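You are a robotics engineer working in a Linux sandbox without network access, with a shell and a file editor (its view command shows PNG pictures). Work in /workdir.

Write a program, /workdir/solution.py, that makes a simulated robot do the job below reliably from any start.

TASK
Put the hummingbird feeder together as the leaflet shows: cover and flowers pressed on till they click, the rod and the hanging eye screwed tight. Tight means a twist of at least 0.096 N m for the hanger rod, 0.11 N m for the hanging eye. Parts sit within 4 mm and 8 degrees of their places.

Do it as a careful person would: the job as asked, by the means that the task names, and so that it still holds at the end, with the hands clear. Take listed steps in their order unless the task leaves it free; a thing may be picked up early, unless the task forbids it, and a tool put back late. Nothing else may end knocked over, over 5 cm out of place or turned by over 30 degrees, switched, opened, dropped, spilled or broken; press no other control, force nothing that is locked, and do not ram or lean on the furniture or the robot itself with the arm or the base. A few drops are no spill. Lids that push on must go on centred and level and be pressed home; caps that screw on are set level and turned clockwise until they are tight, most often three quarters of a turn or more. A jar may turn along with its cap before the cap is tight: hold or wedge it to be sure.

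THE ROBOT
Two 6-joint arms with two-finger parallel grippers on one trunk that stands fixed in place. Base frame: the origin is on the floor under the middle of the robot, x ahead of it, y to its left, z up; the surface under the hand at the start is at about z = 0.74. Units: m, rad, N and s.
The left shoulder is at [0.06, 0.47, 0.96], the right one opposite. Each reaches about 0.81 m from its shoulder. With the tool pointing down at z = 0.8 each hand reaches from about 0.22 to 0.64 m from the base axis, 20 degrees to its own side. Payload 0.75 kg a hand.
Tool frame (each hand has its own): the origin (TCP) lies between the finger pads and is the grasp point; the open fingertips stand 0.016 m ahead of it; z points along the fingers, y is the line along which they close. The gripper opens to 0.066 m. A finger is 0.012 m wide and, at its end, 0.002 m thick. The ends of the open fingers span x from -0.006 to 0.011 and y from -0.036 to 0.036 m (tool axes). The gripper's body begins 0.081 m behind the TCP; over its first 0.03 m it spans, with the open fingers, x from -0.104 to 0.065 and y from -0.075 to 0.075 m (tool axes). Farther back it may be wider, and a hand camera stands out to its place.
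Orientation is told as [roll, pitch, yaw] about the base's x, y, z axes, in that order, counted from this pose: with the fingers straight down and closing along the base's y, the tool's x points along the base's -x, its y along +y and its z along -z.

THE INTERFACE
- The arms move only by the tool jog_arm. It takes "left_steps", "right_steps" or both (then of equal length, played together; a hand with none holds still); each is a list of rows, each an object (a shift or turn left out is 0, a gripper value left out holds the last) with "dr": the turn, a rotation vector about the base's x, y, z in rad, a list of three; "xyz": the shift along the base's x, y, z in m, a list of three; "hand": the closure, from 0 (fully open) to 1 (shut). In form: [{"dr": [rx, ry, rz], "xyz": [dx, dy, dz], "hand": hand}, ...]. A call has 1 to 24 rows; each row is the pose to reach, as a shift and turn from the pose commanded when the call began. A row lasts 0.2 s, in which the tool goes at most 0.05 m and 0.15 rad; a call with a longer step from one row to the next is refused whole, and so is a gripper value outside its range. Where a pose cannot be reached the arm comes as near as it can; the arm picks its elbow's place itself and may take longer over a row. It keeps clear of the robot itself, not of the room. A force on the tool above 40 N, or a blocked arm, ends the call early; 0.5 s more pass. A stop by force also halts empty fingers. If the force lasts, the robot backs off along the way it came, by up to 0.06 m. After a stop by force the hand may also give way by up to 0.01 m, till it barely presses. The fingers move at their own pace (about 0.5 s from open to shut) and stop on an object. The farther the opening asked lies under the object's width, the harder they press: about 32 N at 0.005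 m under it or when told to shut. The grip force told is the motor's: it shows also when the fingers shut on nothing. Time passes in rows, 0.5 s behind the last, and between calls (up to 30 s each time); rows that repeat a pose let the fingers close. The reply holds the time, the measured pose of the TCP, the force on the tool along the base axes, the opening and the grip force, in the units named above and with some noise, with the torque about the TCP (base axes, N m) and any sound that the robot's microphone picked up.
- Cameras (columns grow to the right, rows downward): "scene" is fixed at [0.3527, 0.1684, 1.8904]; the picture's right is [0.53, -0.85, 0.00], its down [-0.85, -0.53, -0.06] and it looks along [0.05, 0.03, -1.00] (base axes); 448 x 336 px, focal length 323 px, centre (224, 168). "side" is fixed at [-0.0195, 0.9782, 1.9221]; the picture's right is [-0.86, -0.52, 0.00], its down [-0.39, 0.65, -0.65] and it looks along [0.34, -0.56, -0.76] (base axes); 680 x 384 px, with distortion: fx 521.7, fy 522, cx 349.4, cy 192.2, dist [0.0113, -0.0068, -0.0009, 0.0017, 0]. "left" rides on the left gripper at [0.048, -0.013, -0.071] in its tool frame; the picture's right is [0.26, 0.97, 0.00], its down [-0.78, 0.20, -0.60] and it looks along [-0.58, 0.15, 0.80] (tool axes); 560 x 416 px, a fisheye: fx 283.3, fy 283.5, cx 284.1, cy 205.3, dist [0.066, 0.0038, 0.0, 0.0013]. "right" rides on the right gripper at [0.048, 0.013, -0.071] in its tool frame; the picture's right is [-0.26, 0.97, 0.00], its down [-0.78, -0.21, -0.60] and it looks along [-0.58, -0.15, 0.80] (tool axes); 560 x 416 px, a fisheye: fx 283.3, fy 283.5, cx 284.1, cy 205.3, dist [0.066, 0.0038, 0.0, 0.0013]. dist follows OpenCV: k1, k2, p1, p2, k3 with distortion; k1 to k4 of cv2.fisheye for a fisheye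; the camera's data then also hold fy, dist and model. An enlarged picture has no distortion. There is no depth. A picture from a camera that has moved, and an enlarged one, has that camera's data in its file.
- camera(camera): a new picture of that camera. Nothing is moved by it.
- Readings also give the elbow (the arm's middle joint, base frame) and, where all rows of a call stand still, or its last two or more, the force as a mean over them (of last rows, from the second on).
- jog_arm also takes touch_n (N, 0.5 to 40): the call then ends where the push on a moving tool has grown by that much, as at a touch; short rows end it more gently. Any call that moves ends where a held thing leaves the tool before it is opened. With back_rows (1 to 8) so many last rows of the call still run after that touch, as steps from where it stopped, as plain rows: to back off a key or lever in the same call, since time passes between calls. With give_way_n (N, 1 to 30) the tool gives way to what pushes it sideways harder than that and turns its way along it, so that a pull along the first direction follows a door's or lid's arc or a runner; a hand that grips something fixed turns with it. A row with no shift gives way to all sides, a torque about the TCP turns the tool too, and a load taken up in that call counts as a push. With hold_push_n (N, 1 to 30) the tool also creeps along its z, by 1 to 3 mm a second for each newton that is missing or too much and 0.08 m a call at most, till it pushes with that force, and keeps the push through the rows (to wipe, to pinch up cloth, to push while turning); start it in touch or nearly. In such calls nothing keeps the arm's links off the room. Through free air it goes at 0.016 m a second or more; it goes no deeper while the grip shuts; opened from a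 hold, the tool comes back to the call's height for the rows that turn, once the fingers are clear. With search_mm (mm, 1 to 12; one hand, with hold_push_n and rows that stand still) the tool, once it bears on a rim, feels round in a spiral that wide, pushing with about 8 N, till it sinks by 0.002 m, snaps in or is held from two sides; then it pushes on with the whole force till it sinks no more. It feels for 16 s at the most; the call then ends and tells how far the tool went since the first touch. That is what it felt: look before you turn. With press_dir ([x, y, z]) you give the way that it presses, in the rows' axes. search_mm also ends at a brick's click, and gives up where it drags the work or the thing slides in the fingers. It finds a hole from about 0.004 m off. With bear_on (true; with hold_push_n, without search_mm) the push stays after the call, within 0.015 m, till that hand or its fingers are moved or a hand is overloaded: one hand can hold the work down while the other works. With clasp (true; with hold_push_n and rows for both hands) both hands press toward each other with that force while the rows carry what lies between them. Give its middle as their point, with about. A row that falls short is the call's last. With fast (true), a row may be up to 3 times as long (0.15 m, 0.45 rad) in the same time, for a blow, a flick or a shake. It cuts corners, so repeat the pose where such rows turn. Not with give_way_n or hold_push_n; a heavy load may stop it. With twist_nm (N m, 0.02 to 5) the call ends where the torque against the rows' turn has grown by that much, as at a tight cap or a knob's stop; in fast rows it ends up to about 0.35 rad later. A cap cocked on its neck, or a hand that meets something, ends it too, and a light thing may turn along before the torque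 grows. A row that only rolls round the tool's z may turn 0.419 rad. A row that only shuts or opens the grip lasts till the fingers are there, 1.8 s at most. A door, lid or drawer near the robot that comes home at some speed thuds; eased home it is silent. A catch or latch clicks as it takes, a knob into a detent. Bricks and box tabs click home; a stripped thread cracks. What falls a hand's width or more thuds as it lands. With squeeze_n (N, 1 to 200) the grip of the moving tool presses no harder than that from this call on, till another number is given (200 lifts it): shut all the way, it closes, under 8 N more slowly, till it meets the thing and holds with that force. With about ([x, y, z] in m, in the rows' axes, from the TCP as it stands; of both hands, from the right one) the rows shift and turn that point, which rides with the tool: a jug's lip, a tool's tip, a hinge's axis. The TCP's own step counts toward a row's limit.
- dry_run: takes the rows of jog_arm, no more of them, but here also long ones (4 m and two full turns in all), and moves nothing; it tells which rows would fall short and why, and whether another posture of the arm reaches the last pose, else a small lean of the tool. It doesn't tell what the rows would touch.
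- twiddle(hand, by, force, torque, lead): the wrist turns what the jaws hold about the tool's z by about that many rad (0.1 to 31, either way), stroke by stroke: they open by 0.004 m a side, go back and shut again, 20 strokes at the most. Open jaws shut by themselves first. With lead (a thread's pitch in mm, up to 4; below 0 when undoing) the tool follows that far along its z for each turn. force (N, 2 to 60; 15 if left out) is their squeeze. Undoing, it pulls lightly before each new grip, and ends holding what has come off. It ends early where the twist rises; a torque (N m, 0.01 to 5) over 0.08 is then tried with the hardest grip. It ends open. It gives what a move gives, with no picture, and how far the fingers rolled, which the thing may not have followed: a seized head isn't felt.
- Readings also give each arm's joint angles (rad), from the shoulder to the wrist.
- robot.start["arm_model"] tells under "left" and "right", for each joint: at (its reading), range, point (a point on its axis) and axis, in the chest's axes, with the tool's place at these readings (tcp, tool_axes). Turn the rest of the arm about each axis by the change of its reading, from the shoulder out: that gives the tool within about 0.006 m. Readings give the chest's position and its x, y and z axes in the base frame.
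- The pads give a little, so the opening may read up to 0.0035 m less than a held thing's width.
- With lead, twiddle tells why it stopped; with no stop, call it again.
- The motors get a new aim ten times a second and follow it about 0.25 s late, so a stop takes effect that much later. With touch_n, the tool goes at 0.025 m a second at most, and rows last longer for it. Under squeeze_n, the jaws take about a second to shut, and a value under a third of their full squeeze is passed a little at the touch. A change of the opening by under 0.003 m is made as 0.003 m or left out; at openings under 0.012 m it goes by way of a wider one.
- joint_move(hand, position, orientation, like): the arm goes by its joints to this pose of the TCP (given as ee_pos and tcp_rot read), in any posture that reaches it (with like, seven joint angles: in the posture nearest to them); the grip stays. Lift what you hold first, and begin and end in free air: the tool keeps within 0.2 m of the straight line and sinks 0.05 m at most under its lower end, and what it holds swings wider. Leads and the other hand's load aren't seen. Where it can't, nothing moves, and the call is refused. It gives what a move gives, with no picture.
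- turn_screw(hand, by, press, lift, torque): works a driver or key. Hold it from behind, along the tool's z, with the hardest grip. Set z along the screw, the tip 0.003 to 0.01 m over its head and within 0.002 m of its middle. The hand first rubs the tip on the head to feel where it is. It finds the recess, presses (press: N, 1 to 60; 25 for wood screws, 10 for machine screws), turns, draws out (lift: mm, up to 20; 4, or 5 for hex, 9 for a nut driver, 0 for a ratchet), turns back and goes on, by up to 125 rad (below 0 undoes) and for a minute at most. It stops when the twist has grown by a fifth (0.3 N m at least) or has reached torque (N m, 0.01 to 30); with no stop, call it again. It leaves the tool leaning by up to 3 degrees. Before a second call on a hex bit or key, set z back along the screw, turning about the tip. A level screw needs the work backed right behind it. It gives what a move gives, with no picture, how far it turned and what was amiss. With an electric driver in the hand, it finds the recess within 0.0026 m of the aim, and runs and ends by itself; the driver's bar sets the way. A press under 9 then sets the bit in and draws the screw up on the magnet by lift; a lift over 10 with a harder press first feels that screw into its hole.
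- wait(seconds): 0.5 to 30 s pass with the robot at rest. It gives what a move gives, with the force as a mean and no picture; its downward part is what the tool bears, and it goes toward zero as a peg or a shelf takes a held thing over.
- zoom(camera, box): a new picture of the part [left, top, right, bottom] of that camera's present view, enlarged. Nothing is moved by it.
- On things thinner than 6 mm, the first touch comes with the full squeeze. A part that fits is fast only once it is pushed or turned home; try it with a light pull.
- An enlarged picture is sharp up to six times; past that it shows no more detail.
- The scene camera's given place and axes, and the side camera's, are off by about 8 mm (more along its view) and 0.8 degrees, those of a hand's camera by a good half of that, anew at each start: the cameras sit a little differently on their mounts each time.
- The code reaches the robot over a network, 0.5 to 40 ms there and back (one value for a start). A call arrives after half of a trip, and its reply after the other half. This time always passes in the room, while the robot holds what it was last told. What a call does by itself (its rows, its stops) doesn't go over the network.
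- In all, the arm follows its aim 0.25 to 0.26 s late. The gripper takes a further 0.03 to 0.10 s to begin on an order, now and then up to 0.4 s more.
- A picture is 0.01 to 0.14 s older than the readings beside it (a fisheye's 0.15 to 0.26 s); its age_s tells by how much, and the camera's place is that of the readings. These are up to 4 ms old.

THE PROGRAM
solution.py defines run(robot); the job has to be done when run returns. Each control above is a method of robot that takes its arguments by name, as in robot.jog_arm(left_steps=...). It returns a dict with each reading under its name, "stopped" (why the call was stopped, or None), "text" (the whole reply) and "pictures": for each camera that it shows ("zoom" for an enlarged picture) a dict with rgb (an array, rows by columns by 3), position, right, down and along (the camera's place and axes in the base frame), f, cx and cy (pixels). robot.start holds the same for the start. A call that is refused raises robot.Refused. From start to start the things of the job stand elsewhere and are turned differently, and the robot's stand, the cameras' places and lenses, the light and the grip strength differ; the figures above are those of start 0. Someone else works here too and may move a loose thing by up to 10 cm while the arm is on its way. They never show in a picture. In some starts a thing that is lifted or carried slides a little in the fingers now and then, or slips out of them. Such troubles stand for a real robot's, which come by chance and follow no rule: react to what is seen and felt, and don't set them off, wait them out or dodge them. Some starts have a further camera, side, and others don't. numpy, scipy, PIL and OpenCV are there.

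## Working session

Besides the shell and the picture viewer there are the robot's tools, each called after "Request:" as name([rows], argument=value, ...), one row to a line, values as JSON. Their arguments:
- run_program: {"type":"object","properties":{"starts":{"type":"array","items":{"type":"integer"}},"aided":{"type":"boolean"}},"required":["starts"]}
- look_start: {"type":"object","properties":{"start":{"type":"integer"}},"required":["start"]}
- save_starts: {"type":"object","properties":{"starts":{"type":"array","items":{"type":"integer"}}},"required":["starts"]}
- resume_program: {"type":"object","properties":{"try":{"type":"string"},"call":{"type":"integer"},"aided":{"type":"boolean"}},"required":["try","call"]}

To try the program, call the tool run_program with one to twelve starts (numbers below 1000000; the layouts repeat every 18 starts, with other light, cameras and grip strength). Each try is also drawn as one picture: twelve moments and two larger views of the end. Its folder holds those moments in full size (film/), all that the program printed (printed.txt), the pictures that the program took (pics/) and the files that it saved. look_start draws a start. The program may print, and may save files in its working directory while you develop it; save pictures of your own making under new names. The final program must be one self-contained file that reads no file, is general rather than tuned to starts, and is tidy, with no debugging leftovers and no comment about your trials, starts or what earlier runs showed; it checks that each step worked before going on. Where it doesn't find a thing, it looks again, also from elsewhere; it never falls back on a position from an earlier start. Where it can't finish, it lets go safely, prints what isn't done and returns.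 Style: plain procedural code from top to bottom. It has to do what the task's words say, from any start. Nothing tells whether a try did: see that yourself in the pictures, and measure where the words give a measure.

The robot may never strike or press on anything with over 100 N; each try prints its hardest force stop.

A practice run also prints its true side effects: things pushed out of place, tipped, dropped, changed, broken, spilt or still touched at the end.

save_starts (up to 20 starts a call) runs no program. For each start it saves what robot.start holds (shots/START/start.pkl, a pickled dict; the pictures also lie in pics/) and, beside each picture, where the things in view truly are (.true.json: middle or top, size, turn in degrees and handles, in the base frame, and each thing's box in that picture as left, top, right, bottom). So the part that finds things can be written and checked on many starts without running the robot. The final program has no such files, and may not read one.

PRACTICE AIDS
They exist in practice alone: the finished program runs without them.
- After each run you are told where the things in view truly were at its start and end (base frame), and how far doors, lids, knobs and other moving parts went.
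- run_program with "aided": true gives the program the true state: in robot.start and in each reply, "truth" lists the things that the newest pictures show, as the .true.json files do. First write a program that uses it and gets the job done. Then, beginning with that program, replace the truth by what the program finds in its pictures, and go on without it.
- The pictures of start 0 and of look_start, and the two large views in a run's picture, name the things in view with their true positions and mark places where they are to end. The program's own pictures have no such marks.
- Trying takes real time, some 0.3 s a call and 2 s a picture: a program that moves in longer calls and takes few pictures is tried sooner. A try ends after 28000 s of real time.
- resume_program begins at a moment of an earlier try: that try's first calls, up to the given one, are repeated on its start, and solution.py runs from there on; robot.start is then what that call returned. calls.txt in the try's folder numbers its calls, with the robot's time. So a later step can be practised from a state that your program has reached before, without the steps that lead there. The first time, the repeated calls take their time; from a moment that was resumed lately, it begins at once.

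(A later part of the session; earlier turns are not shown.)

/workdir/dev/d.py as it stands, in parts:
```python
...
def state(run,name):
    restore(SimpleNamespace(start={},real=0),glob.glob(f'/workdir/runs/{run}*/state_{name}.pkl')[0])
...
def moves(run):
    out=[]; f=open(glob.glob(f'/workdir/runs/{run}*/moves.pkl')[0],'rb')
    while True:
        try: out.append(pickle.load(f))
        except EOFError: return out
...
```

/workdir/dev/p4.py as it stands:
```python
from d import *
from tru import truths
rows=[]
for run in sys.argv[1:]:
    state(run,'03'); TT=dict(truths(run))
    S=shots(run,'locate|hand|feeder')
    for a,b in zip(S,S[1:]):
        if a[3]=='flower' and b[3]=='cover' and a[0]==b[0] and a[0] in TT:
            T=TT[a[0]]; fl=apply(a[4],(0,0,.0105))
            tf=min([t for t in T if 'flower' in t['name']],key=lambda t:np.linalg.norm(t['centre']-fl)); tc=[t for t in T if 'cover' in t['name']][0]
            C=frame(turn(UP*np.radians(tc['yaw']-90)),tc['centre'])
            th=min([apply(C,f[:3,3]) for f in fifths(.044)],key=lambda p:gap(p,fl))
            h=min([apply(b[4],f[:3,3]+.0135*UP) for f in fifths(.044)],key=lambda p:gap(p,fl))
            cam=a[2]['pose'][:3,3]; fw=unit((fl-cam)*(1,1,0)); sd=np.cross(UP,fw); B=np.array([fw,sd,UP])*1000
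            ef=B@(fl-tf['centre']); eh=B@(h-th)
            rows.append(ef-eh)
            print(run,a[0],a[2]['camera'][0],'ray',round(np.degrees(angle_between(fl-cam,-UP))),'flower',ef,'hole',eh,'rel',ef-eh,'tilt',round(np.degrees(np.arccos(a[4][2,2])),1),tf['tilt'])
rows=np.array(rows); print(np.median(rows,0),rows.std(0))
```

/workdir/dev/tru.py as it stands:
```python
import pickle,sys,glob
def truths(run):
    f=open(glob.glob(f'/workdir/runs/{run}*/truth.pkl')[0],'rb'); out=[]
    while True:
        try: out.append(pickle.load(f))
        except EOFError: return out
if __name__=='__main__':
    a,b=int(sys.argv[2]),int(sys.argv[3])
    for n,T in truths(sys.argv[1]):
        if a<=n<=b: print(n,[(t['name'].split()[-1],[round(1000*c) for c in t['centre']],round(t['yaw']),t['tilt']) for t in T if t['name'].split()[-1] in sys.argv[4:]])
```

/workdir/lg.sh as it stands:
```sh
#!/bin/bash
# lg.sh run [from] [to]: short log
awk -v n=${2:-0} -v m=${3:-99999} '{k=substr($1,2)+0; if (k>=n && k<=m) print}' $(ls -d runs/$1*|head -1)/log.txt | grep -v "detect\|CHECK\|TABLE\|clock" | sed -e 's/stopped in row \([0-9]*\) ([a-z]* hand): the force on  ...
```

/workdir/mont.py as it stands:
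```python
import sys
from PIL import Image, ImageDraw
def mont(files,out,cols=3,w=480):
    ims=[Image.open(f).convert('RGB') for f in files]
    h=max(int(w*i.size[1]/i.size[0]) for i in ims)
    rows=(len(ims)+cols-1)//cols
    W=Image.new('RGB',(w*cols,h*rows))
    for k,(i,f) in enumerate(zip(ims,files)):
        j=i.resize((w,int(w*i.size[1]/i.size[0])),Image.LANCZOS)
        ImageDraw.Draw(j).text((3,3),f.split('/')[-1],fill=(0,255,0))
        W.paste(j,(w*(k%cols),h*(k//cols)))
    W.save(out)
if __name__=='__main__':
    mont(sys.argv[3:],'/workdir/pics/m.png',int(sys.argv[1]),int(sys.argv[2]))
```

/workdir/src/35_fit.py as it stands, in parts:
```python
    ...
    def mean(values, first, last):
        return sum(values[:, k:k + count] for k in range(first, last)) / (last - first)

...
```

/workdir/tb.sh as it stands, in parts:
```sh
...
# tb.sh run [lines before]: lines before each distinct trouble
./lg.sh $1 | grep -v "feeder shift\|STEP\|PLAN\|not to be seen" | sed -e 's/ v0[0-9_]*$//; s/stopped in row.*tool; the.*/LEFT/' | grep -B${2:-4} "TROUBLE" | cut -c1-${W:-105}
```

Request:
run_program(starts=[2,5,6], aided=true)

```text
start 2: the program crashed; ended at 1723 s after 1136 calls; force stops 0; side effects: none; picture: runs/046_start2/film.png
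truly, at the start (base frame, m): nectar bowl middle [0.563, 0.173, 0.757], turned 16.0 degrees; perch ring middle [0.437, 0.47, 0.751], turned -91.0 degrees; ant moat middle [0.572, -0.296, 0.752], turned -68.0 degrees; feeder cover middle [0.537, -0.099, 0.757], turned 88.0 degrees; feeding flower middle [0.364, -0.03, 0.754], turned -90.0 degrees; feeding flower middle [0.364, -0.092, 0.754], turned -90.0 degrees; feeding flower middle [0.364, -0.154, 0.754], turned -90.0 degrees; feeding flower middle [0.638, 0.03, 0.75], turned -70.0 degrees; feeding flower middle [0.487, 0.038, 0.75], turned 134.0 degrees; hanger rod middle [0.606, 0.488, 0.753], turned 179.0 degrees; hanging eye middle [0.422, -0.217, 0.765], turned -90.0 degrees; cream parts tray middle [0.482, -0.125, 0.747], turned -90.0 degrees
truly, at the end (base frame, m): nectar bowl middle [0.417, 0.171, 0.757], turned -52.0 degrees; perch ring middle [0.416, 0.17, 0.759], turned -146.0 degrees; ant moat middle [0.418, 0.172, 0.88], turned -108.0 degrees; feeder cover middle [0.417, 0.171, 0.781], turned 167.0 degrees; feeding flower middle [0.461, 0.175, 0.781], turned -72.0 degrees; feeding flower middle [0.427, 0.214, 0.781], turned -24.0 degrees; feeding flower middle [0.384, 0.142, 0.781], turned 95.0 degrees; feeding flower middle [0.379, 0.193, 0.781], turned 142.0 degrees; feeding flower middle [0.434, 0.13, 0.781], turned 143.0 degrees; hanger rod middle [0.417, 0.171, 0.832], turned -143.0 degrees; hanging eye middle [0.44, -0.071, 0.765], turned -90.0 degrees; cream parts tray middle [0.482, -0.125, 0.747], turned -90.0 degrees
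truly, parts that move: trash can lid turns from 0 (shut) to 94 (open) degrees: -0 at the start, -0 to -0 on the way, -0 at the end
Trying to press the cover on: the right arm was stopped: stopped in row 6 (right hand): the held thing left the tool; the commanded pose is now the measured one
Trying to press the flowers in: the flower does not go onto its seat
Trying to press the flowers in: the flower is not as it was
Trying to press the flowers in: the flower does not go onto its seat
Trying to press the flowers in: the left hand cannot bring the flower to its place
Trying to press the flowers in: the flower is not as it was
Traceback (most recent call last):
  File "solution.py", line 1900, in run
    persist(STEPS[kind][0], lambda: do_step(kind))
    ~~~~~~~^^^^^^^^^^^^^^^^^^^^^^^^^^^^^^^^^^^^^^^
  File "solution.py", line 1984, in persist
    return _persist(name,step)
  File "solution.py", line 1872, in persist
    return step()
  File "solution.py", line 1900, in <lambda>
    persist(STEPS[kind][0], lambda: do_step(kind))
                                    ~~~~~~~^^^^^^
  File "solution.py", line 1886, in do_step
    STEPS[kind][1](kind)
    ~~~~~~~~~~~~~~^^^^^^
  File "solution.py", line 1821, in screw_on
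    side, part, _ = fetch(kind)
                    ~~~~~^^^^^^
  File "solution.py", line 1574, in fetch
    plan = plan_relay(part, seats)
  File "solution.py", line 1228, in plan_relay
    for axes, leans in ((righted(part), grip_leans(part)), (start[:3, :3], [None] * part.astray)):
                                                                           ~~~~~~~^~~~~~~~~~~~~
TypeError: can't multiply sequence by non-int of type 'numpy.bool'

start 5: the program crashed; ended at 1504 s after 984 calls; force stops 0; side effects: none; picture: runs/046_start5/film.png
truly, at the start (base frame, m): nectar bowl middle [0.498, 0.11, 0.757], turned -9.0 degrees; perch ring middle [0.452, 0.404, 0.751], turned -91.0 degrees; ant moat middle [0.573, -0.273, 0.756], turned 77.0 degrees; feeder cover middle [0.554, -0.158, 0.757], turned -90.0 degrees; feeding flower middle [0.365, -0.104, 0.754], turned -90.0 degrees; feeding flower middle [0.366, -0.166, 0.754], turned -90.0 degrees; feeding flower middle [0.366, -0.228, 0.754], turned -90.0 degrees; feeding flower middle [0.392, -0.023, 0.75], turned -85.0 degrees; feeding flower middle [0.427, -0.121, 0.754], turned -70.0 degrees; hanger rod middle [0.621, 0.421, 0.753], turned 179.0 degrees; hanging eye middle [0.424, -0.291, 0.765], turned -90.0 degrees; cream parts tray middle [0.484, -0.198, 0.747], turned -90.0 degrees
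truly, at the end (base frame, m): nectar bowl middle [0.414, 0.115, 0.757], turned -18.0 degrees; perch ring middle [0.414, 0.114, 0.759], turned -146.0 degrees; ant moat middle [0.414, 0.116, 0.88], turned 173.0 degrees; feeder cover middle [0.414, 0.115, 0.781], turned -38.0 degrees; feeding flower middle [0.387, 0.08, 0.781], turned -1.0 degrees; feeding flower middle [0.415, 0.159, 0.781], turned -13.0 degrees; feeding flower middle [0.456, 0.127, 0.781], turned 49.0 degrees; feeding flower middle [0.439, 0.079, 0.781], turned -73.0 degrees; feeding flower middle [0.373, 0.13, 0.781], turned 35.0 degrees; hanger rod middle [0.414, 0.115, 0.832], turned -167.0 degrees; hanging eye middle [0.443, -0.138, 0.765], turned -90.0 degrees; cream parts tray middle [0.484, -0.198, 0.747], turned -90.0 degrees; hummingbird feeder leaflet middle [0.801, 0.123, 0.873], turned -97.0 degrees
Trying to stand the bowl in a free place: the bowl is not as it was
Trying to press the flowers in: the flower does not go onto its seat
Trying to press the flowers in: the right hand cannot bring the flower to its place
Trying to press the flowers in: the flower is not as it was
Trying to press the flowers in: the right hand cannot bring the flower to its place
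Trying to press the flowers in: the flower is not as it was
Traceback (most recent call last):
  File "solution.py", line 1900, in run
    persist(STEPS[kind][0], lambda: do_step(kind))
    ~~~~~~~^^^^^^^^^^^^^^^^^^^^^^^^^^^^^^^^^^^^^^^
  File "solution.py", line 1984, in persist
    return _persist(name,step)
  File "solution.py", line 1872, in persist
    return step()
  File "solution.py", line 1900, in <lambda>
    persist(STEPS[kind][0], lambda: do_step(kind))
                                    ~~~~~~~^^^^^^
  File "solution.py", line 1886, in do_step
    STEPS[kind][1](kind)
    ~~~~~~~~~~~~~~^^^^^^
  File "solution.py", line 1821, in screw_on
    side, part, _ = fetch(kind)
                    ~~~~~^^^^^^
  File "solution.py", line 1574, in fetch
    plan = plan_relay(part, seats)
  File "solution.py", line 1228, in plan_relay
    for axes, leans in ((righted(part), grip_leans(part)), (start[:3, :3], [None] * part.astray)):
                                                                           ~~~~~~~^~~~~~~~~~~~~
TypeError: can't multiply sequence by non-int of type 'numpy.bool'

start 6: the program crashed; ended at 1326 s after 866 calls; force stops 0; side effects: none; picture: runs/046_start6/film.png
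truly, at the start (base frame, m): nectar bowl middle [0.492, 0.148, 0.757], turned -17.0 degrees; perch ring middle [0.484, 0.414, 0.751], turned -97.0 degrees; ant moat middle [0.637, -0.236, 0.756], turned -46.0 degrees; feeder cover middle [0.593, -0.106, 0.757], turned 109.0 degrees; feeding flower middle [0.407, -0.05, 0.754], turned -85.0 degrees; feeding flower middle [0.413, -0.112, 0.754], turned -85.0 degrees; feeding flower middle [0.419, -0.173, 0.754], turned -85.0 degrees; feeding flower middle [0.61, 0.056, 0.75], turned 160.0 degrees; feeding flower middle [0.533, 0.026, 0.75], turned 64.0 degrees; hanger rod middle [0.654, 0.414, 0.753], turned 173.0 degrees; hanging eye middle [0.483, -0.231, 0.765], turned -85.0 degrees; cream parts tray middle [0.534, -0.133, 0.747], turned -85.0 degrees; cream parts tray middle [0.525, 0.42, 0.747], turned -97.0 degrees; teal t-shirt middle [0.706, 0.799, 0.777], its own corners (two of the hem, then the upper outer ends) [[0.623, 0.79, 0.746], [0.693, 0.804, 0.745], [0.752, 0.702, 0.745], [0.647, 0.874, 0.745]], the middle of its top edge [0.794, 0.774, 0.746], 20% lying open; small white wash tub middle [0.707, 0.785, 0.782], turned -90.0 degrees
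truly, at the end (base frame, m): nectar bowl middle [0.453, 0.162, 0.757], turned -13.0 degrees; perch ring middle [0.453, 0.161, 0.759], turned -124.0 degrees; ant moat middle [0.453, 0.161, 0.88], turned 23.0 degrees; feeder cover middle [0.453, 0.162, 0.781], turned 178.0 degrees; feeding flower middle [0.495, 0.174, 0.781], turned -36.0 degrees; feeding flower middle [0.412, 0.177, 0.781], turned 96.0 degrees; feeding flower middle [0.426, 0.127, 0.781], turned -28.0 degrees; feeding flower middle [0.455, 0.206, 0.781], turned -52.0 degrees; feeding flower middle [0.477, 0.125, 0.781], turned 80.0 degrees; hanger rod middle [0.453, 0.162, 0.832], turned -133.0 degrees; hanging eye middle [0.41, -0.081, 0.765], turned -78.0 degrees; cream parts tray middle [0.534, -0.134, 0.747], turned -85.0 degrees
Trying to press the flowers in: the left hand cannot bring the flower to its place
Trying to press the flowers in: the right hand cannot bring the flower to its place
Trying to put the moat on: the right hand cannot bring the moat to its place
Trying to screw the eye on: the eye is not as it was
Traceback (most recent call last):
  File "solution.py", line 1900, in run
    persist(STEPS[kind][0], lambda: do_step(kind))
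    ~~~~~~~^^^^^^^^^^^^^^^^^^^^^^^^^^^^^^^^^^^^^^^
  File "solution.py", line 1984, in persist
    return _persist(name,step)
  File "solution.py", line 1872, in persist
    return step()
  File "solution.py", line 1900, in <lambda>
    persist(STEPS[kind][0], lambda: do_step(kind))
                                    ~~~~~~~^^^^^^
  File "solution.py", line 1886, in do_step
    STEPS[kind][1](kind)
    ~~~~~~~~~~~~~~^^^^^^
  File "solution.py", line 1821, in screw_on
    side, part, _ = fetch(kind)
                    ~~~~~^^^^^^
  File "solution.py", line 1574, in fetch
    plan = plan_relay(part, seats)
  File "solution.py", line 1228, in plan_relay
    for axes, leans in ((righted(part), grip_leans(part)), (start[:3, :3], [None] * part.astray)):
                                                                           ~~~~~~~^~~~~~~~~~~~~
TypeError: can't multiply sequence by non-int of type 'numpy.bool'
```

```bash
cd /workdir && cat > ins.py <<'E'
import sys,re,glob
for run in sys.argv[1:]:
  for d in sorted(glob.glob(f'runs/{run}*')):
    print(d); L=open(d+'/log.txt').read().splitlines(); out=''
    for i,l in enumerate(L):
        w=l.split()
        if len(w)<2: continue
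        if w[1]=='TAKE': print(out); out=f'{w[0]} {w[2]} {w[3][0]}{w[4]}:'
        if w[1]=='miss' and L[i+1].split()[1]=='lower':
            j=i+1
            while L[j+1].split()[1]=='lower' and float(L[j].split()[2])>11: j+=1
            v=[float(x) for x in re.findall(r'-?\d+\.?\d*',L[j].split('lower')[1])]
            out+=f' ({v[1]:.1f},{v[2]:.1f},{v[3]:.1f}|{v[6]:.0f})'
        if w[1]=='z': out+='OK' if w[-1]=='True' else 'x'
        if w[1]=='TROUBLE': out+=' T!'
    print(out)
E
python3 ins.py 046
```

```text
runs/046_start2

[114] bowl l10:
[154] ring l0.0: (-0.2,-0.4,-2.0|2)OK
[206] cover r-40: T!
[239] cover r-40: (-0.5,-1.1,-0.8|5)OK
[287] flower l10: (2.3,0.6,4.4|6)x (0.8,-0.5,3.5|4)x (0.8,-0.8,-1.4|2)OK
[336] flower l10: (-1.4,-1.0,4.1|7)x (-0.1,0.5,-0.0|3)OK
[383] flower l20: (-1.3,-0.5,3.1|6)x (0.3,-0.1,0.4|4)x (0.2,0.3,0.4|2)x (-1.0,0.3,-0.9|3)x (-0.3,0.3,0.4|2)x (0.9,0.0,0.1|2)x (0.9,0.9,0.8|1)x (0.8,-1.1,1.2|2)x T! T!
[539] flower l45: (0.9,-0.2,3.6|6)x (-0.2,0.0,3.7|6)x (-0.3,0.1,4.3|6)x (3.2,-1.0,3.9|7)x (1.4,-0.3,3.3|7)x (1.2,0.5,4.1|7)x (2.1,0.8,4.0|8)x (0.9,-1.8,3.6|5)x T!
[626] flower l0.0: (4.2,-1.1,4.4|7)x (0.4,-0.1,0.1|3)OK
[670] flower r-30: (0.3,0.2,2.0|1)OK
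[707] flower l0.0: (0.2,-1.2,0.6|4)x (0.5,-0.3,0.7|4)x (-0.4,-1.5,1.5|1)x (0.3,-1.4,0.5|2)x (1.2,0.4,3.8|8)x (0.5,0.3,4.3|9)x T! T!
[866] flower l0.0: (-0.2,-0.2,-0.4|2)OK
[910] rod l-50: (-1.5,0.2,-2.7|2)OK
[1050] moat r50: (-0.4,1.6,4.8|3)x (0.1,-0.2,0.1|2)OK
[1113] eye r0.0:
runs/046_start5

[109] bowl l0.0: T!
[141] ring l0.0: (0.0,0.1,-0.7|3)OK
[194] cover r30: (-0.3,-0.3,0.2|4)OK
[242] flower l10: (1.5,-0.8,4.4|4)x (-0.6,-0.4,0.7|1)OK
[283] flower r-20: (1.3,-0.4,-1.1|3)x (0.4,0.3,-1.1|2)x (0.6,-0.9,-0.4|3)x (-0.3,-0.1,-0.6|2)x (-0.5,-0.4,-0.5|3)x (0.9,0.3,-0.4|2)x (-0.5,-0.2,-0.2|2)x (0.2,-0.5,-0.7|2)x T!
[472] flower r-20: (0.6,0.6,5.1|5)x (0.3,1.2,3.0|4)OK
[516] flower r-30: (-0.7,0.5,-1.7|3)OK
[553] flower r-40: T! T!
[620] flower l10: (0.7,-0.6,1.3|3)OK
[659] flower r-40: T! T!
[727] flower l10: (-0.8,0.7,0.5|1)OK
[768] rod l-50: (2.4,-0.9,2.8|4)OK
[906] moat r-40: (-0.3,-0.5,-3.0|2)OK
[959] eye r0.0:
runs/046_start6

[114] bowl l0.0:
[155] ring l0.0: (-0.4,-0.2,0.1|3)OK
[208] cover r50: (1.0,1.2,-0.3|2)OK
[254] flower l20: (2.8,-4.0,4.7|4)x (0.8,-0.6,3.4|2)x (1.5,-3.3,4.3|5)x (1.1,-0.9,0.8|3)OK
[313] flower l-30: T!
[358] flower l20: (0.1,-0.4,0.9|2)OK
[394] flower l30: (1.0,-0.6,-0.6|2)OK
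[430] flower l0.0: (1.0,-0.3,0.5|2)OK
[465] flower r-40: T!
[511] flower l20: (0.0,-0.6,0.4|3)OK
[549] rod l-50: (1.4,0.3,2.5|4)OK
[696] moat r50: (-0.7,0.3,3.4|3)x T!
[743] moat l20: (-0.4,-0.8,0.2|4)OK
[793] eye r0.0: T!
[841] eye r0.0:
```

```bash
cd /workdir && ./lg.sh 046_start2 383 425 | sed -e 's/ v0[0-9_]*$//' | cut -c1-120; echo; ./lg.sh 046_start2 539 560 | sed -e 's/ v0[0-9_]*$//' | cut -c1-120; python3 dev/tru.py 046_start2 400 421 flower cover | cut -c1-400
```

```text
[383] feeder shift [2.13 0.15 0. ]
[383] PLAN flower (np.float64(0.79), 'left', 1)
[383] TAKE flower left 20 [363.61 -93.92 754.49] upright
[388] locate flower 0.68 [0.05 0.21 0. ] [ 0.01 -0.01 0.39]
[392] lower 12.2 [-1.14 1.37 -2.76] [0.8, -0.6, 2.7]
[393] lower 1.4 [-2.16 2.97 -5.65] [-1.4, 4.1, 2.9]
[396] grip [ 0.49 1.11 -1.85] 0.0253 0.0263
[403] locate flower 0.25 [ 1.15 -0.34 -1. ] [0.3 1.45 0.85]
[403] locate cover 0.45 [2.45 0.06 0.47] [ 0.4 0.21 -1.01]
[403] miss [-1.32 0.27 17.98] 1.3013930857489358
[405] lower 12.5 [-0.35 -1.88 -0.14] [-8.0, 6.3, 1.8]
[406] lower 4.3 [-1.28 -0.47 3.09] [-9.7, 8.1, 6.0]
[407] lower 7.1 [ 0.34 -1.55 6.88] [-7.5, 6.2, 14.4]
[407] z [ 0.34 -1.55 5.88] False
[411] locate flower 0.35 [-1.37 -0.13 -3.13] [-0.22 -0.23 1.07]
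[411] locate cover 0.47 [ 1.91 -1.27 0.66] [0.28 0.31 0.22]
[411] miss [-4.02 1.31 15.18] 0.43111742442008477
[413] lower 10.4 [ 0.31 -0.14 0.41] [-6.5, 6.2, 4.1]
[414] lower 4.4 [ 0.51 -0.42 4.19] [1.3, -0.5, 16.7]
[415] press 10 {} [-0. -0.09 0.09] None [-2.8, 2.0, 9.5] []
[416] press 17 {} [-0. 0.04 -0.14] None [4.0, -2.9, 20.9] []
[417] press 24 {} [-0.9 0.15 -0.35] None [4.3, -3.3, 24.0] []
[418] press 30 {} [-4.37 1.92 -8.88] None [4.1, -3.7, 28.3] []
[419] press 1 {} [ 0.08 -0.32 0.42] None [-8.6, 6.9, 3.9] []
[419] z [-4.69 1.28 -5.67] False
[423] locate flower 0.33 [-1.43 0.76 -4.8 ] [ 4.49 11.15 1.04]
[423] locate cover 0.48 [ 3.47 -1.23 0.15] [0.35 0.45 0.28]
[423] miss [ 3.21 0.73 15.52] 11.59248869005863

[539] feeder shift [-0.05 0.07 0. ]
[539] PLAN flower (np.float64(3.34), 'left', 1)
[539] TAKE flower left 45 [637.71 28.43 750.47] upright
[544] locate flower 0.46 [0.22 0.32 0. ] [-0.07 -0.02 -0.57]
[547] lower 13.1 [ 0.88 -0.09 -0.19] [-8.6, 6.1, 3.7]
[548] lower 4.9 [-0.06 0.38 -0.9 ] [2.3, -1.7, 3.9]
[549] grip [ 0.18 0.09 -1.08] 0.0253 0.0263
[556] locate flower 0.55 [-1.22 0.38 -3.01] [0.78 3.2 0.66]
[556] locate cover 0.28 [ 1.24 -0.04 0.59] [-0.5 1.15 0.03]
[556] miss [-1.15 -0.07 14.93] 3.217651541583674
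[558] lower 5.0 [ 0.89 -0.17 3.58] [-12.6, 9.7, 5.7]
[558] z [ 0.89 -0.17 6.58] False
403 [('cover', [414, 160, 781], 174, 0), ('flower', [457, 169, 781], -66, 0), ('flower', [374, 179, 799], 129, 0), ('flower', [364, -154, 754], -90, 0), ('flower', [638, 30, 750], -70, 0), ('flower', [436, 122, 781], 150, 0)]
411 [('cover', [416, 159, 781], 174, 0), ('flower', [459, 168, 781], -66, 0), ('flower', [376, 178, 800], 127, 2), ('flower', [364, -154, 754], -90, 0), ('flower', [638, 30, 750], -70, 0), ('flower', [438, 121, 781], 150, 0)]
```

```bash
cd /workdir && R=runs/046_start2; python3 mont.py 3 520 $(ls $R/v0403_*.jpg | head -2) $(ls $R/v0411_*.jpg|head -1) $(ls $R/v0423_*.jpg|head -1) $(ls $R/v0556_*.jpg); python3 dev/tru.py 046_start2 423 445 flower | cut -c1-200; cd dev; python3 p4.py 046_start2 | cut -c11-170
```

```text
423 [('flower', [463, 167, 781], -66, 0), ('flower', [386, 175, 810], 117, 42), ('flower', [364, -154, 754], -90, 0), ('flower', [638, 30, 750], -70, 0), ('flower', [442, 120, 781], 150, 0)]
426 [('flower', [463, 167, 781], -66, 0), ('flower', [390, 173, 820], 110, 54), ('flower', [364, -154, 754], -90, 0), ('flower', [638, 30, 750], -70, 0), ('flower', [442, 120, 781], 150, 0)]
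437 [('flower', [463, 167, 781], -66, 0), ('flower', [386, 173, 821], 90, 70), ('flower', [364, -154, 754], -90, 0), ('flower', [638, 30, 750], -70, 0), ('flower', [442, 120, 781], 150, 0)]
444 [('flower', [463, 167, 781], -66, 0), ('flower', [389, 176, 823], 93, 86), ('flower', [364, -154, 754], -90, 0), ('flower', [638, 30, 750], -70, 0), ('flower', [442, 120, 781], 150, 0)]
 304 l ray 36 flower [ 0.9581 -1.8175  0.4276] hole [ 0.9635 -1.1913 -0.0248] rel [-0.0054 -0.6262  0.4524] tilt 0.9 0
 311 l ray 34 flower [ 1.5246 -0.9376  0.8181] hole [ 1.2067 -0.9411  0.0029] rel [0.3179 0.0035 0.8153] tilt 0.5 2
 317 l ray 34 flower [ 0.9873 -1.3902  0.8085] hole [ 0.8974 -1.7579 -0.1275] rel [0.09   0.3677 0.936 ] tilt 0.6 2
 357 l ray 36 flower [-0.416  -1.3588  0.5585] hole [-0.4617 -1.1678  0.4034] rel [ 0.0456 -0.191   0.1551] tilt 1.8 0
 363 l ray 34 flower [ 0.1704 -1.5049  0.7155] hole [-0.2918 -1.3221  0.8104] rel [ 0.4622 -0.1828 -0.0949] tilt 0.1 2
 403 l ray 45 flower [0.5849 1.8573 1.0559] hole [-0.278   0.7728  0.7339] rel [0.863  1.0845 0.322 ] tilt 1.4 0
 411 l ray 43 flower [ 2.9862  1.7969 -2.2359] hole [-0.2347  1.1795  0.969 ] rel [ 3.2209  0.6174 -3.2049] tilt 0.4 2
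 423 l ray 41 flower [  7.9581  -0.4803 -12.588 ] hole [0.2237 1.7211 0.5746] rel [  7.7344  -2.2015 -13.1625] tilt 11.6 42
 426 l ray 29 flower [  6.6081  -0.1929 -16.3098] hole [0.5351 1.7687 0.5599] rel [  6.0729  -1.9616 -16.8697] tilt 0.5 54
 437 l ray 33 flower [ 13.5055  -1.2366 -18.015 ] hole [-0.0135  1.6002  0.8657] rel [ 13.519   -2.8368 -18.8807] tilt 16.0 70
 444 l ray 18 flower [ 10.9323  -2.4602 -24.4699] hole [1.5911 1.1604 0.1529] rel [  9.3412  -3.6206 -24.6227] tilt 1.6 86
 454 l ray 16 flower [  9.3223  -1.958  -24.4953] hole [1.4276 1.1204 0.6112] rel [  7.8947  -3.0784 -25.1065] tilt 9.6 88
 457 l ray 26 flower [ 16.2128  -2.9753 -27.5892] hole [0.8523 1.1275 0.544 ] rel [ 15.3604  -4.1029 -28.1332] tilt 2.2 78
 468 l ray 25 flower [ 17.5461  -3.2713 -27.867 ] hole [0.9056 1.3578 0.41  ] rel [ 16.6405  -4.629  -28.277 ] tilt 9.8 80
 475 l ray 11 flower [  4.1211  -0.0831 -40.616 ] hole [1.8063 0.3416 0.6287] rel [  2.3148  -0.4247 -41.2447] tilt 18.8 89
 481 l ray 28 flower [ 17.3282  -1.9903 -37.5598] hole [1.3813 0.4603 0.4247] rel [ 15.9468  -2.4507 -37.9845] tilt 0.3 71
 490 l ray 33 flower [ 27.0317  -5.1625 -33.8289] hole [1.2226 0.6493 0.5754] rel [ 25.8092  -5.8118 -34.4042] tilt 15.0 71
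 497 l ray 19 flower [ 15.6578  -5.3949 -38.7291] hole [0.5752 1.4124 0.5005] rel [ 15.0826  -6.8072 -39.2297] tilt 0.6 85
 506 l ray 20 flower [ 19.8076  -5.5221 -48.5996] hole [0.5316 1.5204 0.5159] rel [ 19.2761  -7.0425 -49.1154] tilt 2.9 85
 556 l ray 64 flower [0.2042 1.3949 1.2287] hole [-0.9508  1.1781  1.2354] rel [ 1.155   0.2168 -0.0067] tilt 3.3 2
 562 l ray 61 flower [0.6515 1.7481 0.1702] hole [-1.0753  1.1747  0.8161] rel [ 1.7268  0.5735 -0.6458] tilt 1.8 0
 568 l ray 60 flower [1.1575 1.2402 0.8826] hole [-0.973   1.1058  0.896 ] rel [ 2.1305  0.1344 -0.0134] tilt 0.9 2
 574 l ray 59 flower [0.9788 1.3988 0.1923] hole [-0.817   0.5001  0.7683] rel [ 1.7958  0.8986 -0.5759] tilt 0.2 2
 580 l ray 58 flower [0.3161 1.4248 0.4395] hole [-1.0363  0.5821  1.0012] rel [ 1.3524  0.8427 -0.5617] tilt 4.6 1
 586 l ray 54 flower [0.6077 2.1312 0.5657] hole [-0.6195  0.9506  0.3529] rel [1.2272 1.1807 0.2127] tilt 1.2 4
 592 l ray 56 flower [0.7086 1.8431 0.3986] hole [-1.254   0.8484  0.6958] rel [ 1.9626  0.9947 -0.2971] tilt 1.4 1
 598 l ray 54 flower [0.3901 1.963  1.1777] hole [-0.9859  0.9207  0.6584] rel [1.376  1.0423 0.5193] tilt 3.4 1
 641 l ray 27 flower [ 0.1022 -2.0445  0.0529] hole [-1.4495 -2.1285  3.1189] rel [ 1.5517  0.084  -3.0659] tilt 5.7 0
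 644 l ray 32 flower [-0.4119 -1.2623  1.0281] hole [-0.6991 -2.0351  0.7321] rel [0.2871 0.7728 0.296 ] tilt 2.8 6
 650 l ray 29 flower [-0.5004 -2.1461  1.3322] hole [-0.497 -1.513  0.724] rel [-0.0034 -0.6331  0.6082] tilt 1.3 1
 687 r ray 6 flower [-0.0703  1.0237  0.1403] hole [-0.4101  2.666   0.6799] rel [ 0.3398 -1.6423 -0.5395] tilt 2.5 1
 722 l ray 27 flower [ 0.9788 -1.7282  1.9991] hole [-0.0662 -0.7735  0.2022] rel [ 1.045  -0.9548  1.7969] tilt 13.0 0
 728 l ray 39 flower [ 1.3848 -1.1415  1.1701] hole [ 0.7583 -0.6159  0.0835] rel [ 0.6265 -0.5256  1.0866] tilt 8.7 13
 734 l ray 32 flower [ 4.4862 -2.1261 -0.0741] hole [ 0.6284 -0.4657  0.5844] rel [ 3.8577 -1.6604 -0.6585] tilt 24.0 4
 751 l ray 9 flower [ 1.0379 -3.0504 -2.6361] hole [-1.4582 -1.5129  0.5205] rel [ 2.4961 -1.5375 -3.1566] tilt 2.8 42
 768 l ray 10 flower [ 0.9305 -2.8484 -7.509 ] hole [-1.2658 -1.1886  0.5029] rel [ 2.1963 -1.6598 -8.0119] tilt 1.7 61
 777 l ray 11 flower [-0.445  -0.6453 -2.9703] hole [-1.1061 -1.5259  0.6357] rel [ 0.6611  0.8805 -3.6059] tilt 33.1 60
 784 l ray 37 flower [ 4.3203 -0.9262 -6.2778] hole [ 1.2179 -1.2035  0.3127] rel [ 3.1025  0.2773 -6.5905] tilt 3.9 27
 797 l ray 33 flower [ 2.5151 -0.9388 -4.4524] hole [ 0.635  -1.5208 -0.051 ] rel [ 1.8801  0.582  -4.4014] tilt 31.9 46
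 803 l ray 66 flower [4.8591 1.1347 0.0189] hole [0.6911 1.2386 0.1595] rel [ 4.1679 -0.1039 -0.1406] tilt 1.4 14
 812 l ray 65 flower [ 3.7587 -0.2224 -1.5667] hole [1.2587 0.0047 0.0966] rel [ 2.5    -0.2271 -1.6633] tilt 19.3 14
 818 l ray 84 flower [ 4.7791 -1.6857 -0.7477] hole [-1.3777  1.2047 -0.8845] rel [ 6.1569 -2.8904  0.1368] tilt 4.2 5
 881 l ray 27 flower [ 0.9254 -1.8851  2.0453] hole [-0.7375 -1.4708  0.5212] rel [ 1.6629 -0.4142  1.524 ] tilt 10.6 1
 887 l ray 37 flower [ 1.3409 -0.985   1.1201] hole [ 0.6213 -1.1764  0.3543] rel [0.7195 0.1914 0.7658] tilt 7.0 10
 890 l ray 30 flower [ 0.8624 -0.6369  0.8547] hole [ 0.5388 -1.2556  0.7172] rel [0.3236 0.6187 0.1375] tilt 1.9 3
0.2271 -0.5759] [ 6.0777  2.0828 13.9999]
```

View /workdir/pics/m.png

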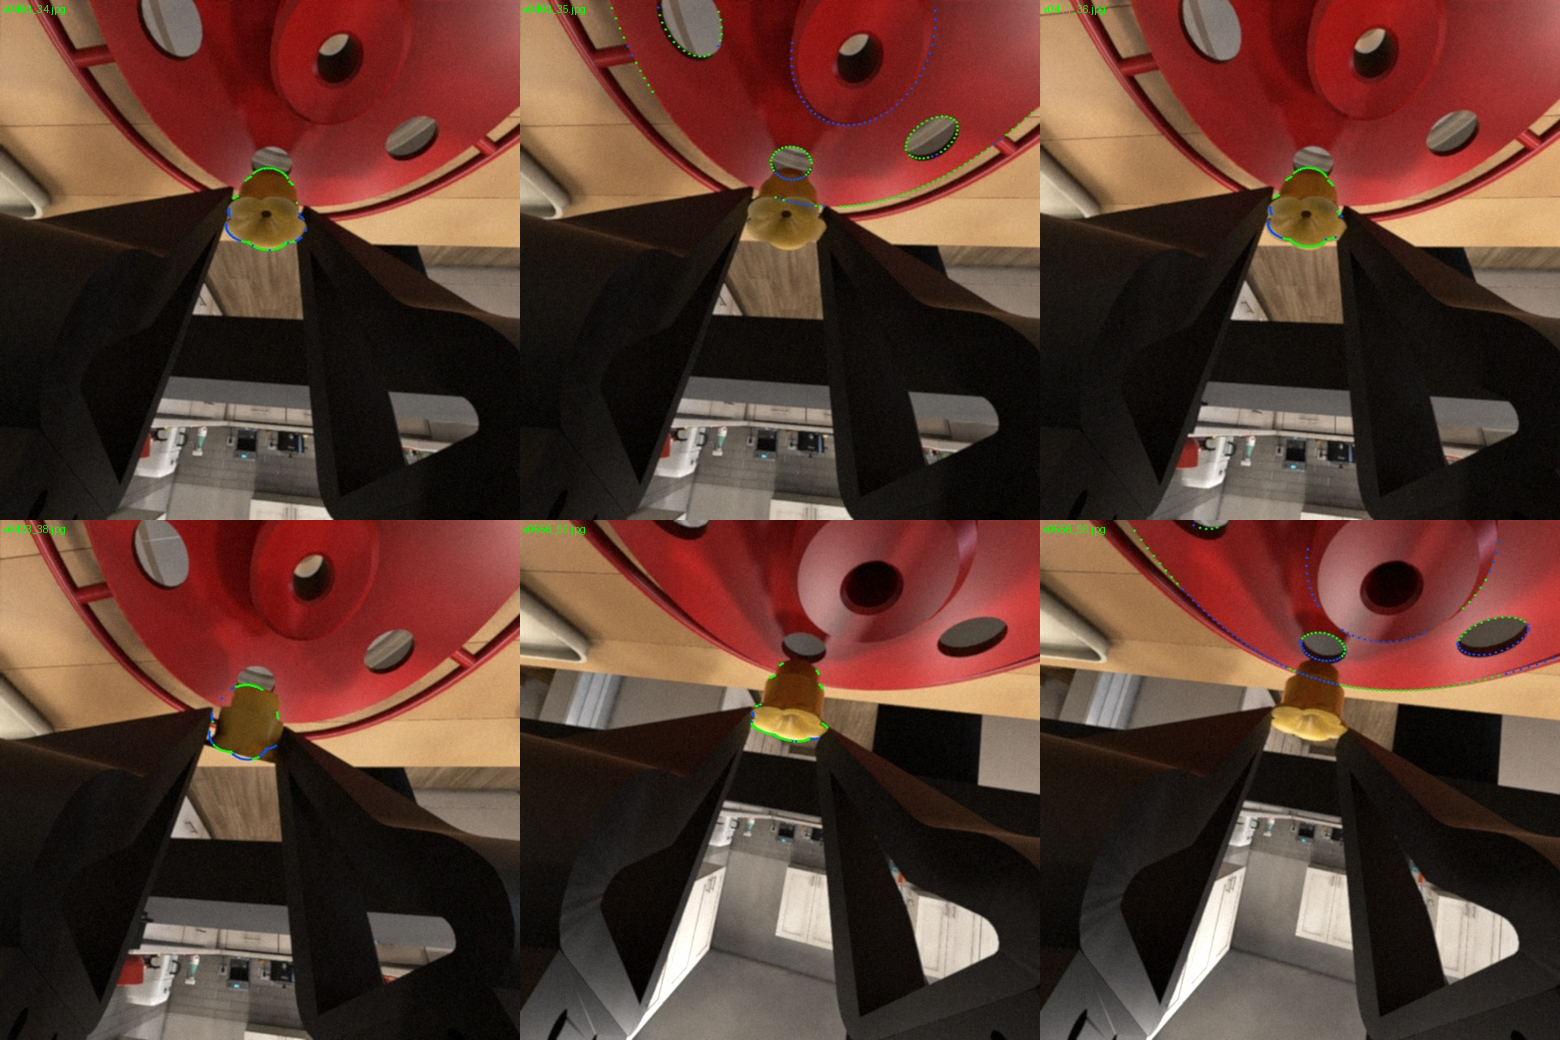

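```bash
cd /workdir/dev && cat > p5.py <<'E'
from d import *
M=[]
for run in ('045_start2','045_start5','046_start2','046_start5','046_start6'):
    state(run,'00'); prev={}
    for m in moves(run):
        s=m['side']; p=prev.get(s); prev[s]=m
        if p is None or not m['sure'] or m['F'][2]>4.2 or p['F'][2]>4.2 or m['n']-p['n']>1: continue
        if np.abs(m['goal']-m['q0']).max()>.06: continue
        M.append((m,p))
print(len(M))
for j in range(6):
    a=np.array([[m['goal'][j]-m['q0'][j],m['aim'][j]-m['c0'][j],m['q1'][j]-m['q0'][j],m['q1'][j]-m['goal'][j],m['q0'][j]-m['c0'][j],m['q1'][j]-m['aim'][j],m['runs'][j]] for m,p in M])*1000
    def st(name,k):
        if k.sum()>3: print(f'  {name:22s} n={k.sum():3d} want {np.abs(a[k,0]).mean():4.1f} err mean*sign {np.mean(a[k,3]*np.sign(a[k,0])):5.1f} rms {np.sqrt(np.mean(a[k,3]**2)):4.1f}  q-cmd {a[k,5].mean():5.1f} sd {a[k,5].std():4.1f} moved rms {np.sqrt(np.mean(a[k,2]**2)):4.1f}')
    print('joint',j+1)
    st('held',a[:,6]==0)
    for sg in (1,-1):
        st(f'{sg} small',(a[:,6]*sg>0)&(np.abs(a[:,0])<4))
        st(f'{sg} mid',(a[:,6]*sg>0)&(np.abs(a[:,0])>=4)&(np.abs(a[:,0])<10))
        st(f'{sg} big',(a[:,6]*sg>0)&(np.abs(a[:,0])>=10))
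E
python3 p5.py; cd ..; ./lg.sh 046_start5 283 325 | sed -e 's/ v0[0-9_]*$//' | cut -c1-120
```

```text
392
joint 1
  held                   n=286 want  0.6 err mean*sign  -0.4 rms  1.3  q-cmd   0.0 sd  1.8 moved rms  1.2
  1 small                n= 50 want  2.2 err mean*sign   0.1 rms  1.3  q-cmd  -2.7 sd  1.3 moved rms  2.8
  1 mid                  n=  4 want  4.3 err mean*sign  -1.3 rms  1.6  q-cmd  -4.5 sd  1.1 moved rms  3.0
  -1 small               n= 45 want  2.3 err mean*sign   0.3 rms  1.4  q-cmd   2.8 sd  1.3 moved rms  2.9
  -1 mid                 n=  7 want  6.2 err mean*sign   0.4 rms  2.0  q-cmd   2.8 sd  1.5 moved rms  6.9
joint 2
  held                   n= 25 want  0.8 err mean*sign  -0.5 rms  2.7  q-cmd  20.7 sd 17.3 moved rms  2.6
  1 small                n= 10 want  2.4 err mean*sign   2.0 rms  3.9  q-cmd   7.9 sd  4.4 moved rms  5.6
  1 mid                  n= 65 want  7.4 err mean*sign   1.2 rms  3.9  q-cmd   7.5 sd  4.1 moved rms  9.5
  1 big                  n=213 want 20.7 err mean*sign   0.0 rms  3.0  q-cmd   5.9 sd  3.3 moved rms 22.8
  -1 small               n= 18 want  2.7 err mean*sign  -1.6 rms  2.0  q-cmd  45.1 sd  3.2 moved rms  1.6
  -1 mid                 n= 31 want  6.9 err mean*sign  -5.3 rms  6.1  q-cmd  51.6 sd  3.2 moved rms  3.5
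  -1 big                 n= 30 want 24.6 err mean*sign  -2.5 rms  6.0  q-cmd  50.5 sd  5.5 moved rms 25.8
joint 3
  held                   n= 62 want  0.6 err mean*sign  -1.0 rms  4.2  q-cmd   4.1 sd  5.2 moved rms  4.2
  1 small                n= 45 want  2.7 err mean*sign   1.5 rms  5.2  q-cmd   0.1 sd  5.2 moved rms  6.5
  1 mid                  n= 69 want  6.9 err mean*sign   1.0 rms  5.8  q-cmd  -0.7 sd  5.9 moved rms  9.8
  1 big                  n= 40 want 18.7 err mean*sign  -1.3 rms  6.6  q-cmd  -2.6 sd  6.7 moved rms 21.5
  -1 small               n= 55 want  2.5 err mean*sign   4.4 rms  7.0  q-cmd   8.1 sd  4.9 moved rms  8.9
  -1 mid                 n= 56 want  6.4 err mean*sign   3.2 rms  5.9  q-cmd  10.5 sd  4.6 moved rms 10.8
  -1 big                 n= 65 want 21.2 err mean*sign  -1.2 rms  5.8  q-cmd  14.1 sd  6.0 moved rms 22.3
joint 4
  held                   n=132 want  0.7 err mean*sign  -0.5 rms  2.6  q-cmd   0.1 sd  2.9 moved rms  2.6
  1 small                n= 65 want  2.6 err mean*sign  -0.0 rms  2.7  q-cmd  -3.0 sd  3.8 moved rms  3.7
  1 mid                  n= 52 want  6.3 err mean*sign  -1.3 rms  3.1  q-cmd  -4.0 sd  3.4 moved rms  5.9
  1 big                  n= 21 want 16.4 err mean*sign  -0.4 rms  5.1  q-cmd  -5.5 sd  7.6 moved rms 17.8
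  -1 small               n= 72 want  2.6 err mean*sign   0.5 rms  3.5  q-cmd   3.5 sd  3.4 moved rms  4.6
  -1 mid                 n= 38 want  6.2 err mean*sign  -1.3 rms  4.0  q-cmd   4.8 sd  4.5 moved rms  6.5
  -1 big                 n= 12 want 15.6 err mean*sign   0.1 rms  7.6  q-cmd   4.9 sd  8.1 moved rms 17.5
joint 5
  held                   n= 28 want  0.8 err mean*sign  -0.3 rms  4.2  q-cmd   0.9 sd  4.2 moved rms  4.3
  1 small                n= 16 want  2.7 err mean*sign   1.5 rms  3.3  q-cmd  -2.5 sd  3.7 moved rms  5.1
  1 mid                  n= 21 want  5.7 err mean*sign   3.1 rms  6.1  q-cmd  -1.1 sd  4.6 moved rms 10.4
  1 big                  n= 38 want 28.0 err mean*sign  -0.6 rms  5.3  q-cmd  -4.7 sd  5.6 moved rms 30.7
  -1 small               n= 32 want  2.8 err mean*sign   1.9 rms  4.2  q-cmd   3.9 sd  4.5 moved rms  5.9
  -1 mid                 n= 73 want  7.0 err mean*sign   1.0 rms  4.9  q-cmd   3.2 sd  4.5 moved rms  9.1
  -1 big                 n=184 want 21.1 err mean*sign  -0.3 rms  4.9  q-cmd   5.1 sd  5.0 moved rms 23.9
joint 6
  held                   n= 92 want  0.7 err mean*sign  -0.1 rms  3.7  q-cmd   0.0 sd  2.9 moved rms  3.8
  1 small                n= 64 want  2.7 err mean*sign   0.5 rms  3.9  q-cmd  -2.8 sd  3.6 moved rms  5.1
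  1 mid                  n= 55 want  6.3 err mean*sign  -0.5 rms  3.6  q-cmd  -3.4 sd  3.5 moved rms  7.1
  1 big                  n= 32 want 16.9 err mean*sign   0.1 rms  5.0  q-cmd  -3.3 sd  5.0 moved rms 19.8
  -1 small               n= 76 want  2.6 err mean*sign   0.2 rms  3.2  q-cmd   2.8 sd  3.5 moved rms  4.2
  -1 mid                 n= 43 want  6.6 err mean*sign  -0.4 rms  3.8  q-cmd   3.7 sd  4.0 moved rms  7.7
  -1 big                 n= 30 want 23.3 err mean*sign  -0.7 rms  5.0  q-cmd   5.8 sd  6.9 moved rms 27.2
[283] feeder shift [ 0.13 -0.42 0. ]
[283] PLAN flower (np.float64(0.79), 'right', 2)
[283] TAKE flower right -20 [ 362.75 -106.62 754.48] upright
[288] locate flower 0.56 [ 0.38 -0.02 0. ] [ 0.01 -0. -2.85]
[292] lower 12.8 [ 1.01 -0.11 -0.2 ] [-3.2, -2.5, 2.3]
[293] lower 4.6 [-0.38 -0.4 -0.91] [-5.0, -6.3, 1.8]
[294] grip [-0.39 -0.3 -0.92] 0.0253 0.0263
[301] locate flower 0.51 [-4.59 -5.95 -4.6 ] [-23.97 12.1 -1.58]
[301] locate cover 0.55 [-0.14 -1.31 1.08] [ 0.13 0.15 -0.05]
[301] miss [ 0.09 8.24 14.29] 27.300187897977338
[307] locate flower 0.49 [-1.66 0.99 -3.35] [ 0.51 2.28 -1.2 ]
[307] locate cover 0.56 [ 0.05 -0.51 0.59] [ 0.14 -0.03 -0.09]
[307] miss [ 0.5 0.34 15.73] 1.9760946249424098
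[309] lower 5.9 [ 1.31 -0.43 -1.14] [-10.2, -9.2, 2.6]
[310] lower 2.9 [ 0.03 -0.07 0.34] [-4.7, -5.5, 2.3]
[311] press 10 {} [ 0.24 0.16 -0.66] None [6.0, 2.6, 11.8] []
[312] press 17 {} [-0.16 -0.29 -0.48] None [6.3, 0.1, 17.3] []
[313] press 24 {} [-0.73 -0.09 -1.69] None [5.1, -0.1, 22.9] []
[314] press 1 {} [-0.01 -0.77 0.17] None [-8.2, -9.0, 8.9] []
[314] z [-0.64 -1.06 -3.32] False
[322] locate flower 0.52 [ 0.06 -1.32 1.38] [-1.17 -0.25 -0.07]
[322] locate cover 0.52 [-0.23 0.67 0.53] [ 0.27 0.08 -0.01]
[322] miss [ 2.38 0.61 25.09] 0.9899293515474705
[324] lower 9.2 [ 0.44 0.3 -1.12] [-9.3, -10.3, 2.3]
[325] lower 2.9 [0.55 0.59 1.96] [-9.6, -9.8, 5.4]
```

```bash
cd /workdir && ./lg.sh 046_start5 109 141 | cut -c1-120; ./lg.sh 046_start6 793 866 | cut -c1-120; ./lg.sh 046_start6 313 345 | cut -c1-120;  ./lg.sh 046_start5 553 590 | cut -c1-120
```

```text
[109] SITE [0.42 0.11] 0.085 0.6826419266350405
[109] TAKE bowl left 0.0 [494.09 107.93 757.45] upright
[114] locate bowl -0.63 [0. 0. 0.] [0. 0. 0.] v0114_1
[114] TROUBLE stand the bowl in a free place the bowl is not as it was
[127] SITE [0.42 0.11] 0.085 0.6826419266350405
[127] STEP ring
[136] feeder shift [ 0.02 -0.01 0. ]
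[136] PLAN ring (np.float64(0.23), 'left', None)
[141] locate bowl 0.9 [ 0.72 -0.56 -0.44] [ 0. -0.05 -0. ] v0141_2
[141] TAKE ring left 0.0 [449.24 402.49 751.23] upright
[793] feeder shift [ 0.15 -0.84 0. ]
[793] PLAN eye None
[793] TAKE eye right 0.0 [ 484.11 -230.05 765. ] upright
[798] locate eye 0.21 [-0.2 -0.46 0. ] [-0.03 0.02 -1.86] v0798_77
[798] TROUBLE screw the eye on the eye is not as it was
[811] feeder shift [ 0.16 -0.83 0. ]
[821] best_pose eye [np.float64(-0.51), np.float64(-0.56), np.float64(-0.57)] [460.24 160.34 917.16] 3
[821] seen v0821_78
[821] seen v0821_79
[821] seen v0821_80
[841] best_pose eye [np.float64(0.8), np.float64(0.79), np.float64(0.79), np.float64(0.79), np.float64(0.78), np.float64
[841] seen v0841_81
[841] seen v0841_82
[841] seen v0841_83
[841] PLAN eye None
[841] TAKE eye right 0.0 [ 484.26 -230.39 764.34] upright
[845] locate eye 0.23 [-0.73 1.02 0.26] [ 4.29 0.87 -2.98] v0845_84
[848] lower 17.1 [-0.3 -0.48 1.03] [-9.4, -5.3, 3.3]
[849] lower 10.1 [ 0.56 -0.74 0.93] [-7.6, -4.5, 3.1]
[850] grip [ 1.94 -0.11 0.8 ] 0.017 0.0176
[856] locate eye 0.51 [ 0.57 0.45 -2.09] [-8.96 -4.11 1.58] v0856_85
[860] lower 17.1 [-1.72 -0.83 -2.04] [-2.7, -2.8, 2.4]
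[861] lower 7.1 [0.68 0.52 1.46] [-8.6, -6.3, 4.5]
[866] locate eye 0.51 [ 0.08 -0.84 0. ] [-0.03 -0.04 0.18] v0866_86
[866] PLAN eye None
[313] feeder shift [-0.02 0.28 0. ]
[313] PLAN flower (np.float64(1.76), 'left', 1)
[313] TAKE flower left -30 [611.04 56.92 750.49] upright
[318] locate flower 0.31 [-0.35 0.3 0. ] [-0.02 -0. -0.21] v0318_28
[321] lower 13.9 [-2.24 1.44 -5.59] [-12.3, 7.0, 3.1]
[322] lower 0.3 [ 1.36 0.15 -1.09] [-3.4, 2.4, 2.2]
[325] grip [ 1.14 -0.43 -0.25] 0.0252 0.0263
[331] locate flower 0.55 [6. 1.72 3.59] [ 0.28 -25.77 2.47] v0331_29
[331] locate cover 0.5 [ 0.22 0.76 -0.39] [0.01 0.05 0.31] v0331_30
[331] miss [-2.3 -0.39 27.14] 26.11992091767464
[331] TROUBLE press the flowers in the left hand cannot bring the flower to its place
[337] locate flower 0.74 [-7.8 -0.29 -1.87] [ 1.74 24.95 -3.24] v0337_31
[341] lower 19.1 [ 1.58 -0.34 0.07] [0.7, -0.6, 2.0]
[342] lower 11.2 [ 0.77 -0.63 0.31] [1.4, -0.8, 4.0]
[343] lower 3.5 [ 1.47 -0.74 3.49] [-1.4, -0.5, 8.0]
[553] feeder shift [-0.02 0.47 0. ]
[553] PLAN flower (np.float64(1.74), 'right', 4)
[553] TAKE flower right -40 [ 363.11 -168.99 754.47] upright
[558] locate flower 0.56 [0.24 0.15 0. ] [-0.02 -0.01 5.11] v0558_61
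[561] lower 14.4 [0.22 0.42 0.71] [-6.9, -6.9, 2.9]
[562] lower 7.1 [0.06 1.68 0.84] [-5.2, -4.5, 3.0]
[564] grip [-0.46 -1.02 -1.58] 0.0253 0.0263
[571] locate flower 0.37 [ 6.4 6.53 -2.31] [ 18.5 -19.91 0.54] v0571_62
[571] locate cover 0.27 [ 0.56 -0.46 0.78] [-0.01 0.03 0. ] v0571_63
[571] miss [-6.01 -3.46 10.96] 26.928248505340452
[571] TROUBLE press the flowers in the right hand cannot bring the flower to its place
[577] locate flower 0.59 [-4.2 -4.38 5.4 ] [-17.07 18.55 -0.87] v0577_64
[582] lower 18.3 [-0.52 -0.06 -0.75] [1.2, 2.1, 2.1]
[583] lower 9.5 [0.23 1.43 4.45] [-5.3, -11.8, 7.6]
[588] locate flower 0.22 [1.05 1.13 0. ] [-0. -0.01 0.16] v0588_65
[588] TROUBLE press the flowers in the flower is not as it was
```

```bash
cd /workdir && python3 mont.py 3 520 runs/046_start6/v0798_77.jpg runs/046_start6/v0845_84.jpg runs/046_start6/v0856_85.jpg runs/046_start5/v0588_65.jpg runs/046_start6/v0318_28.jpg runs/046_start6/v0331_29.jpg
```

```text
(no output)
```

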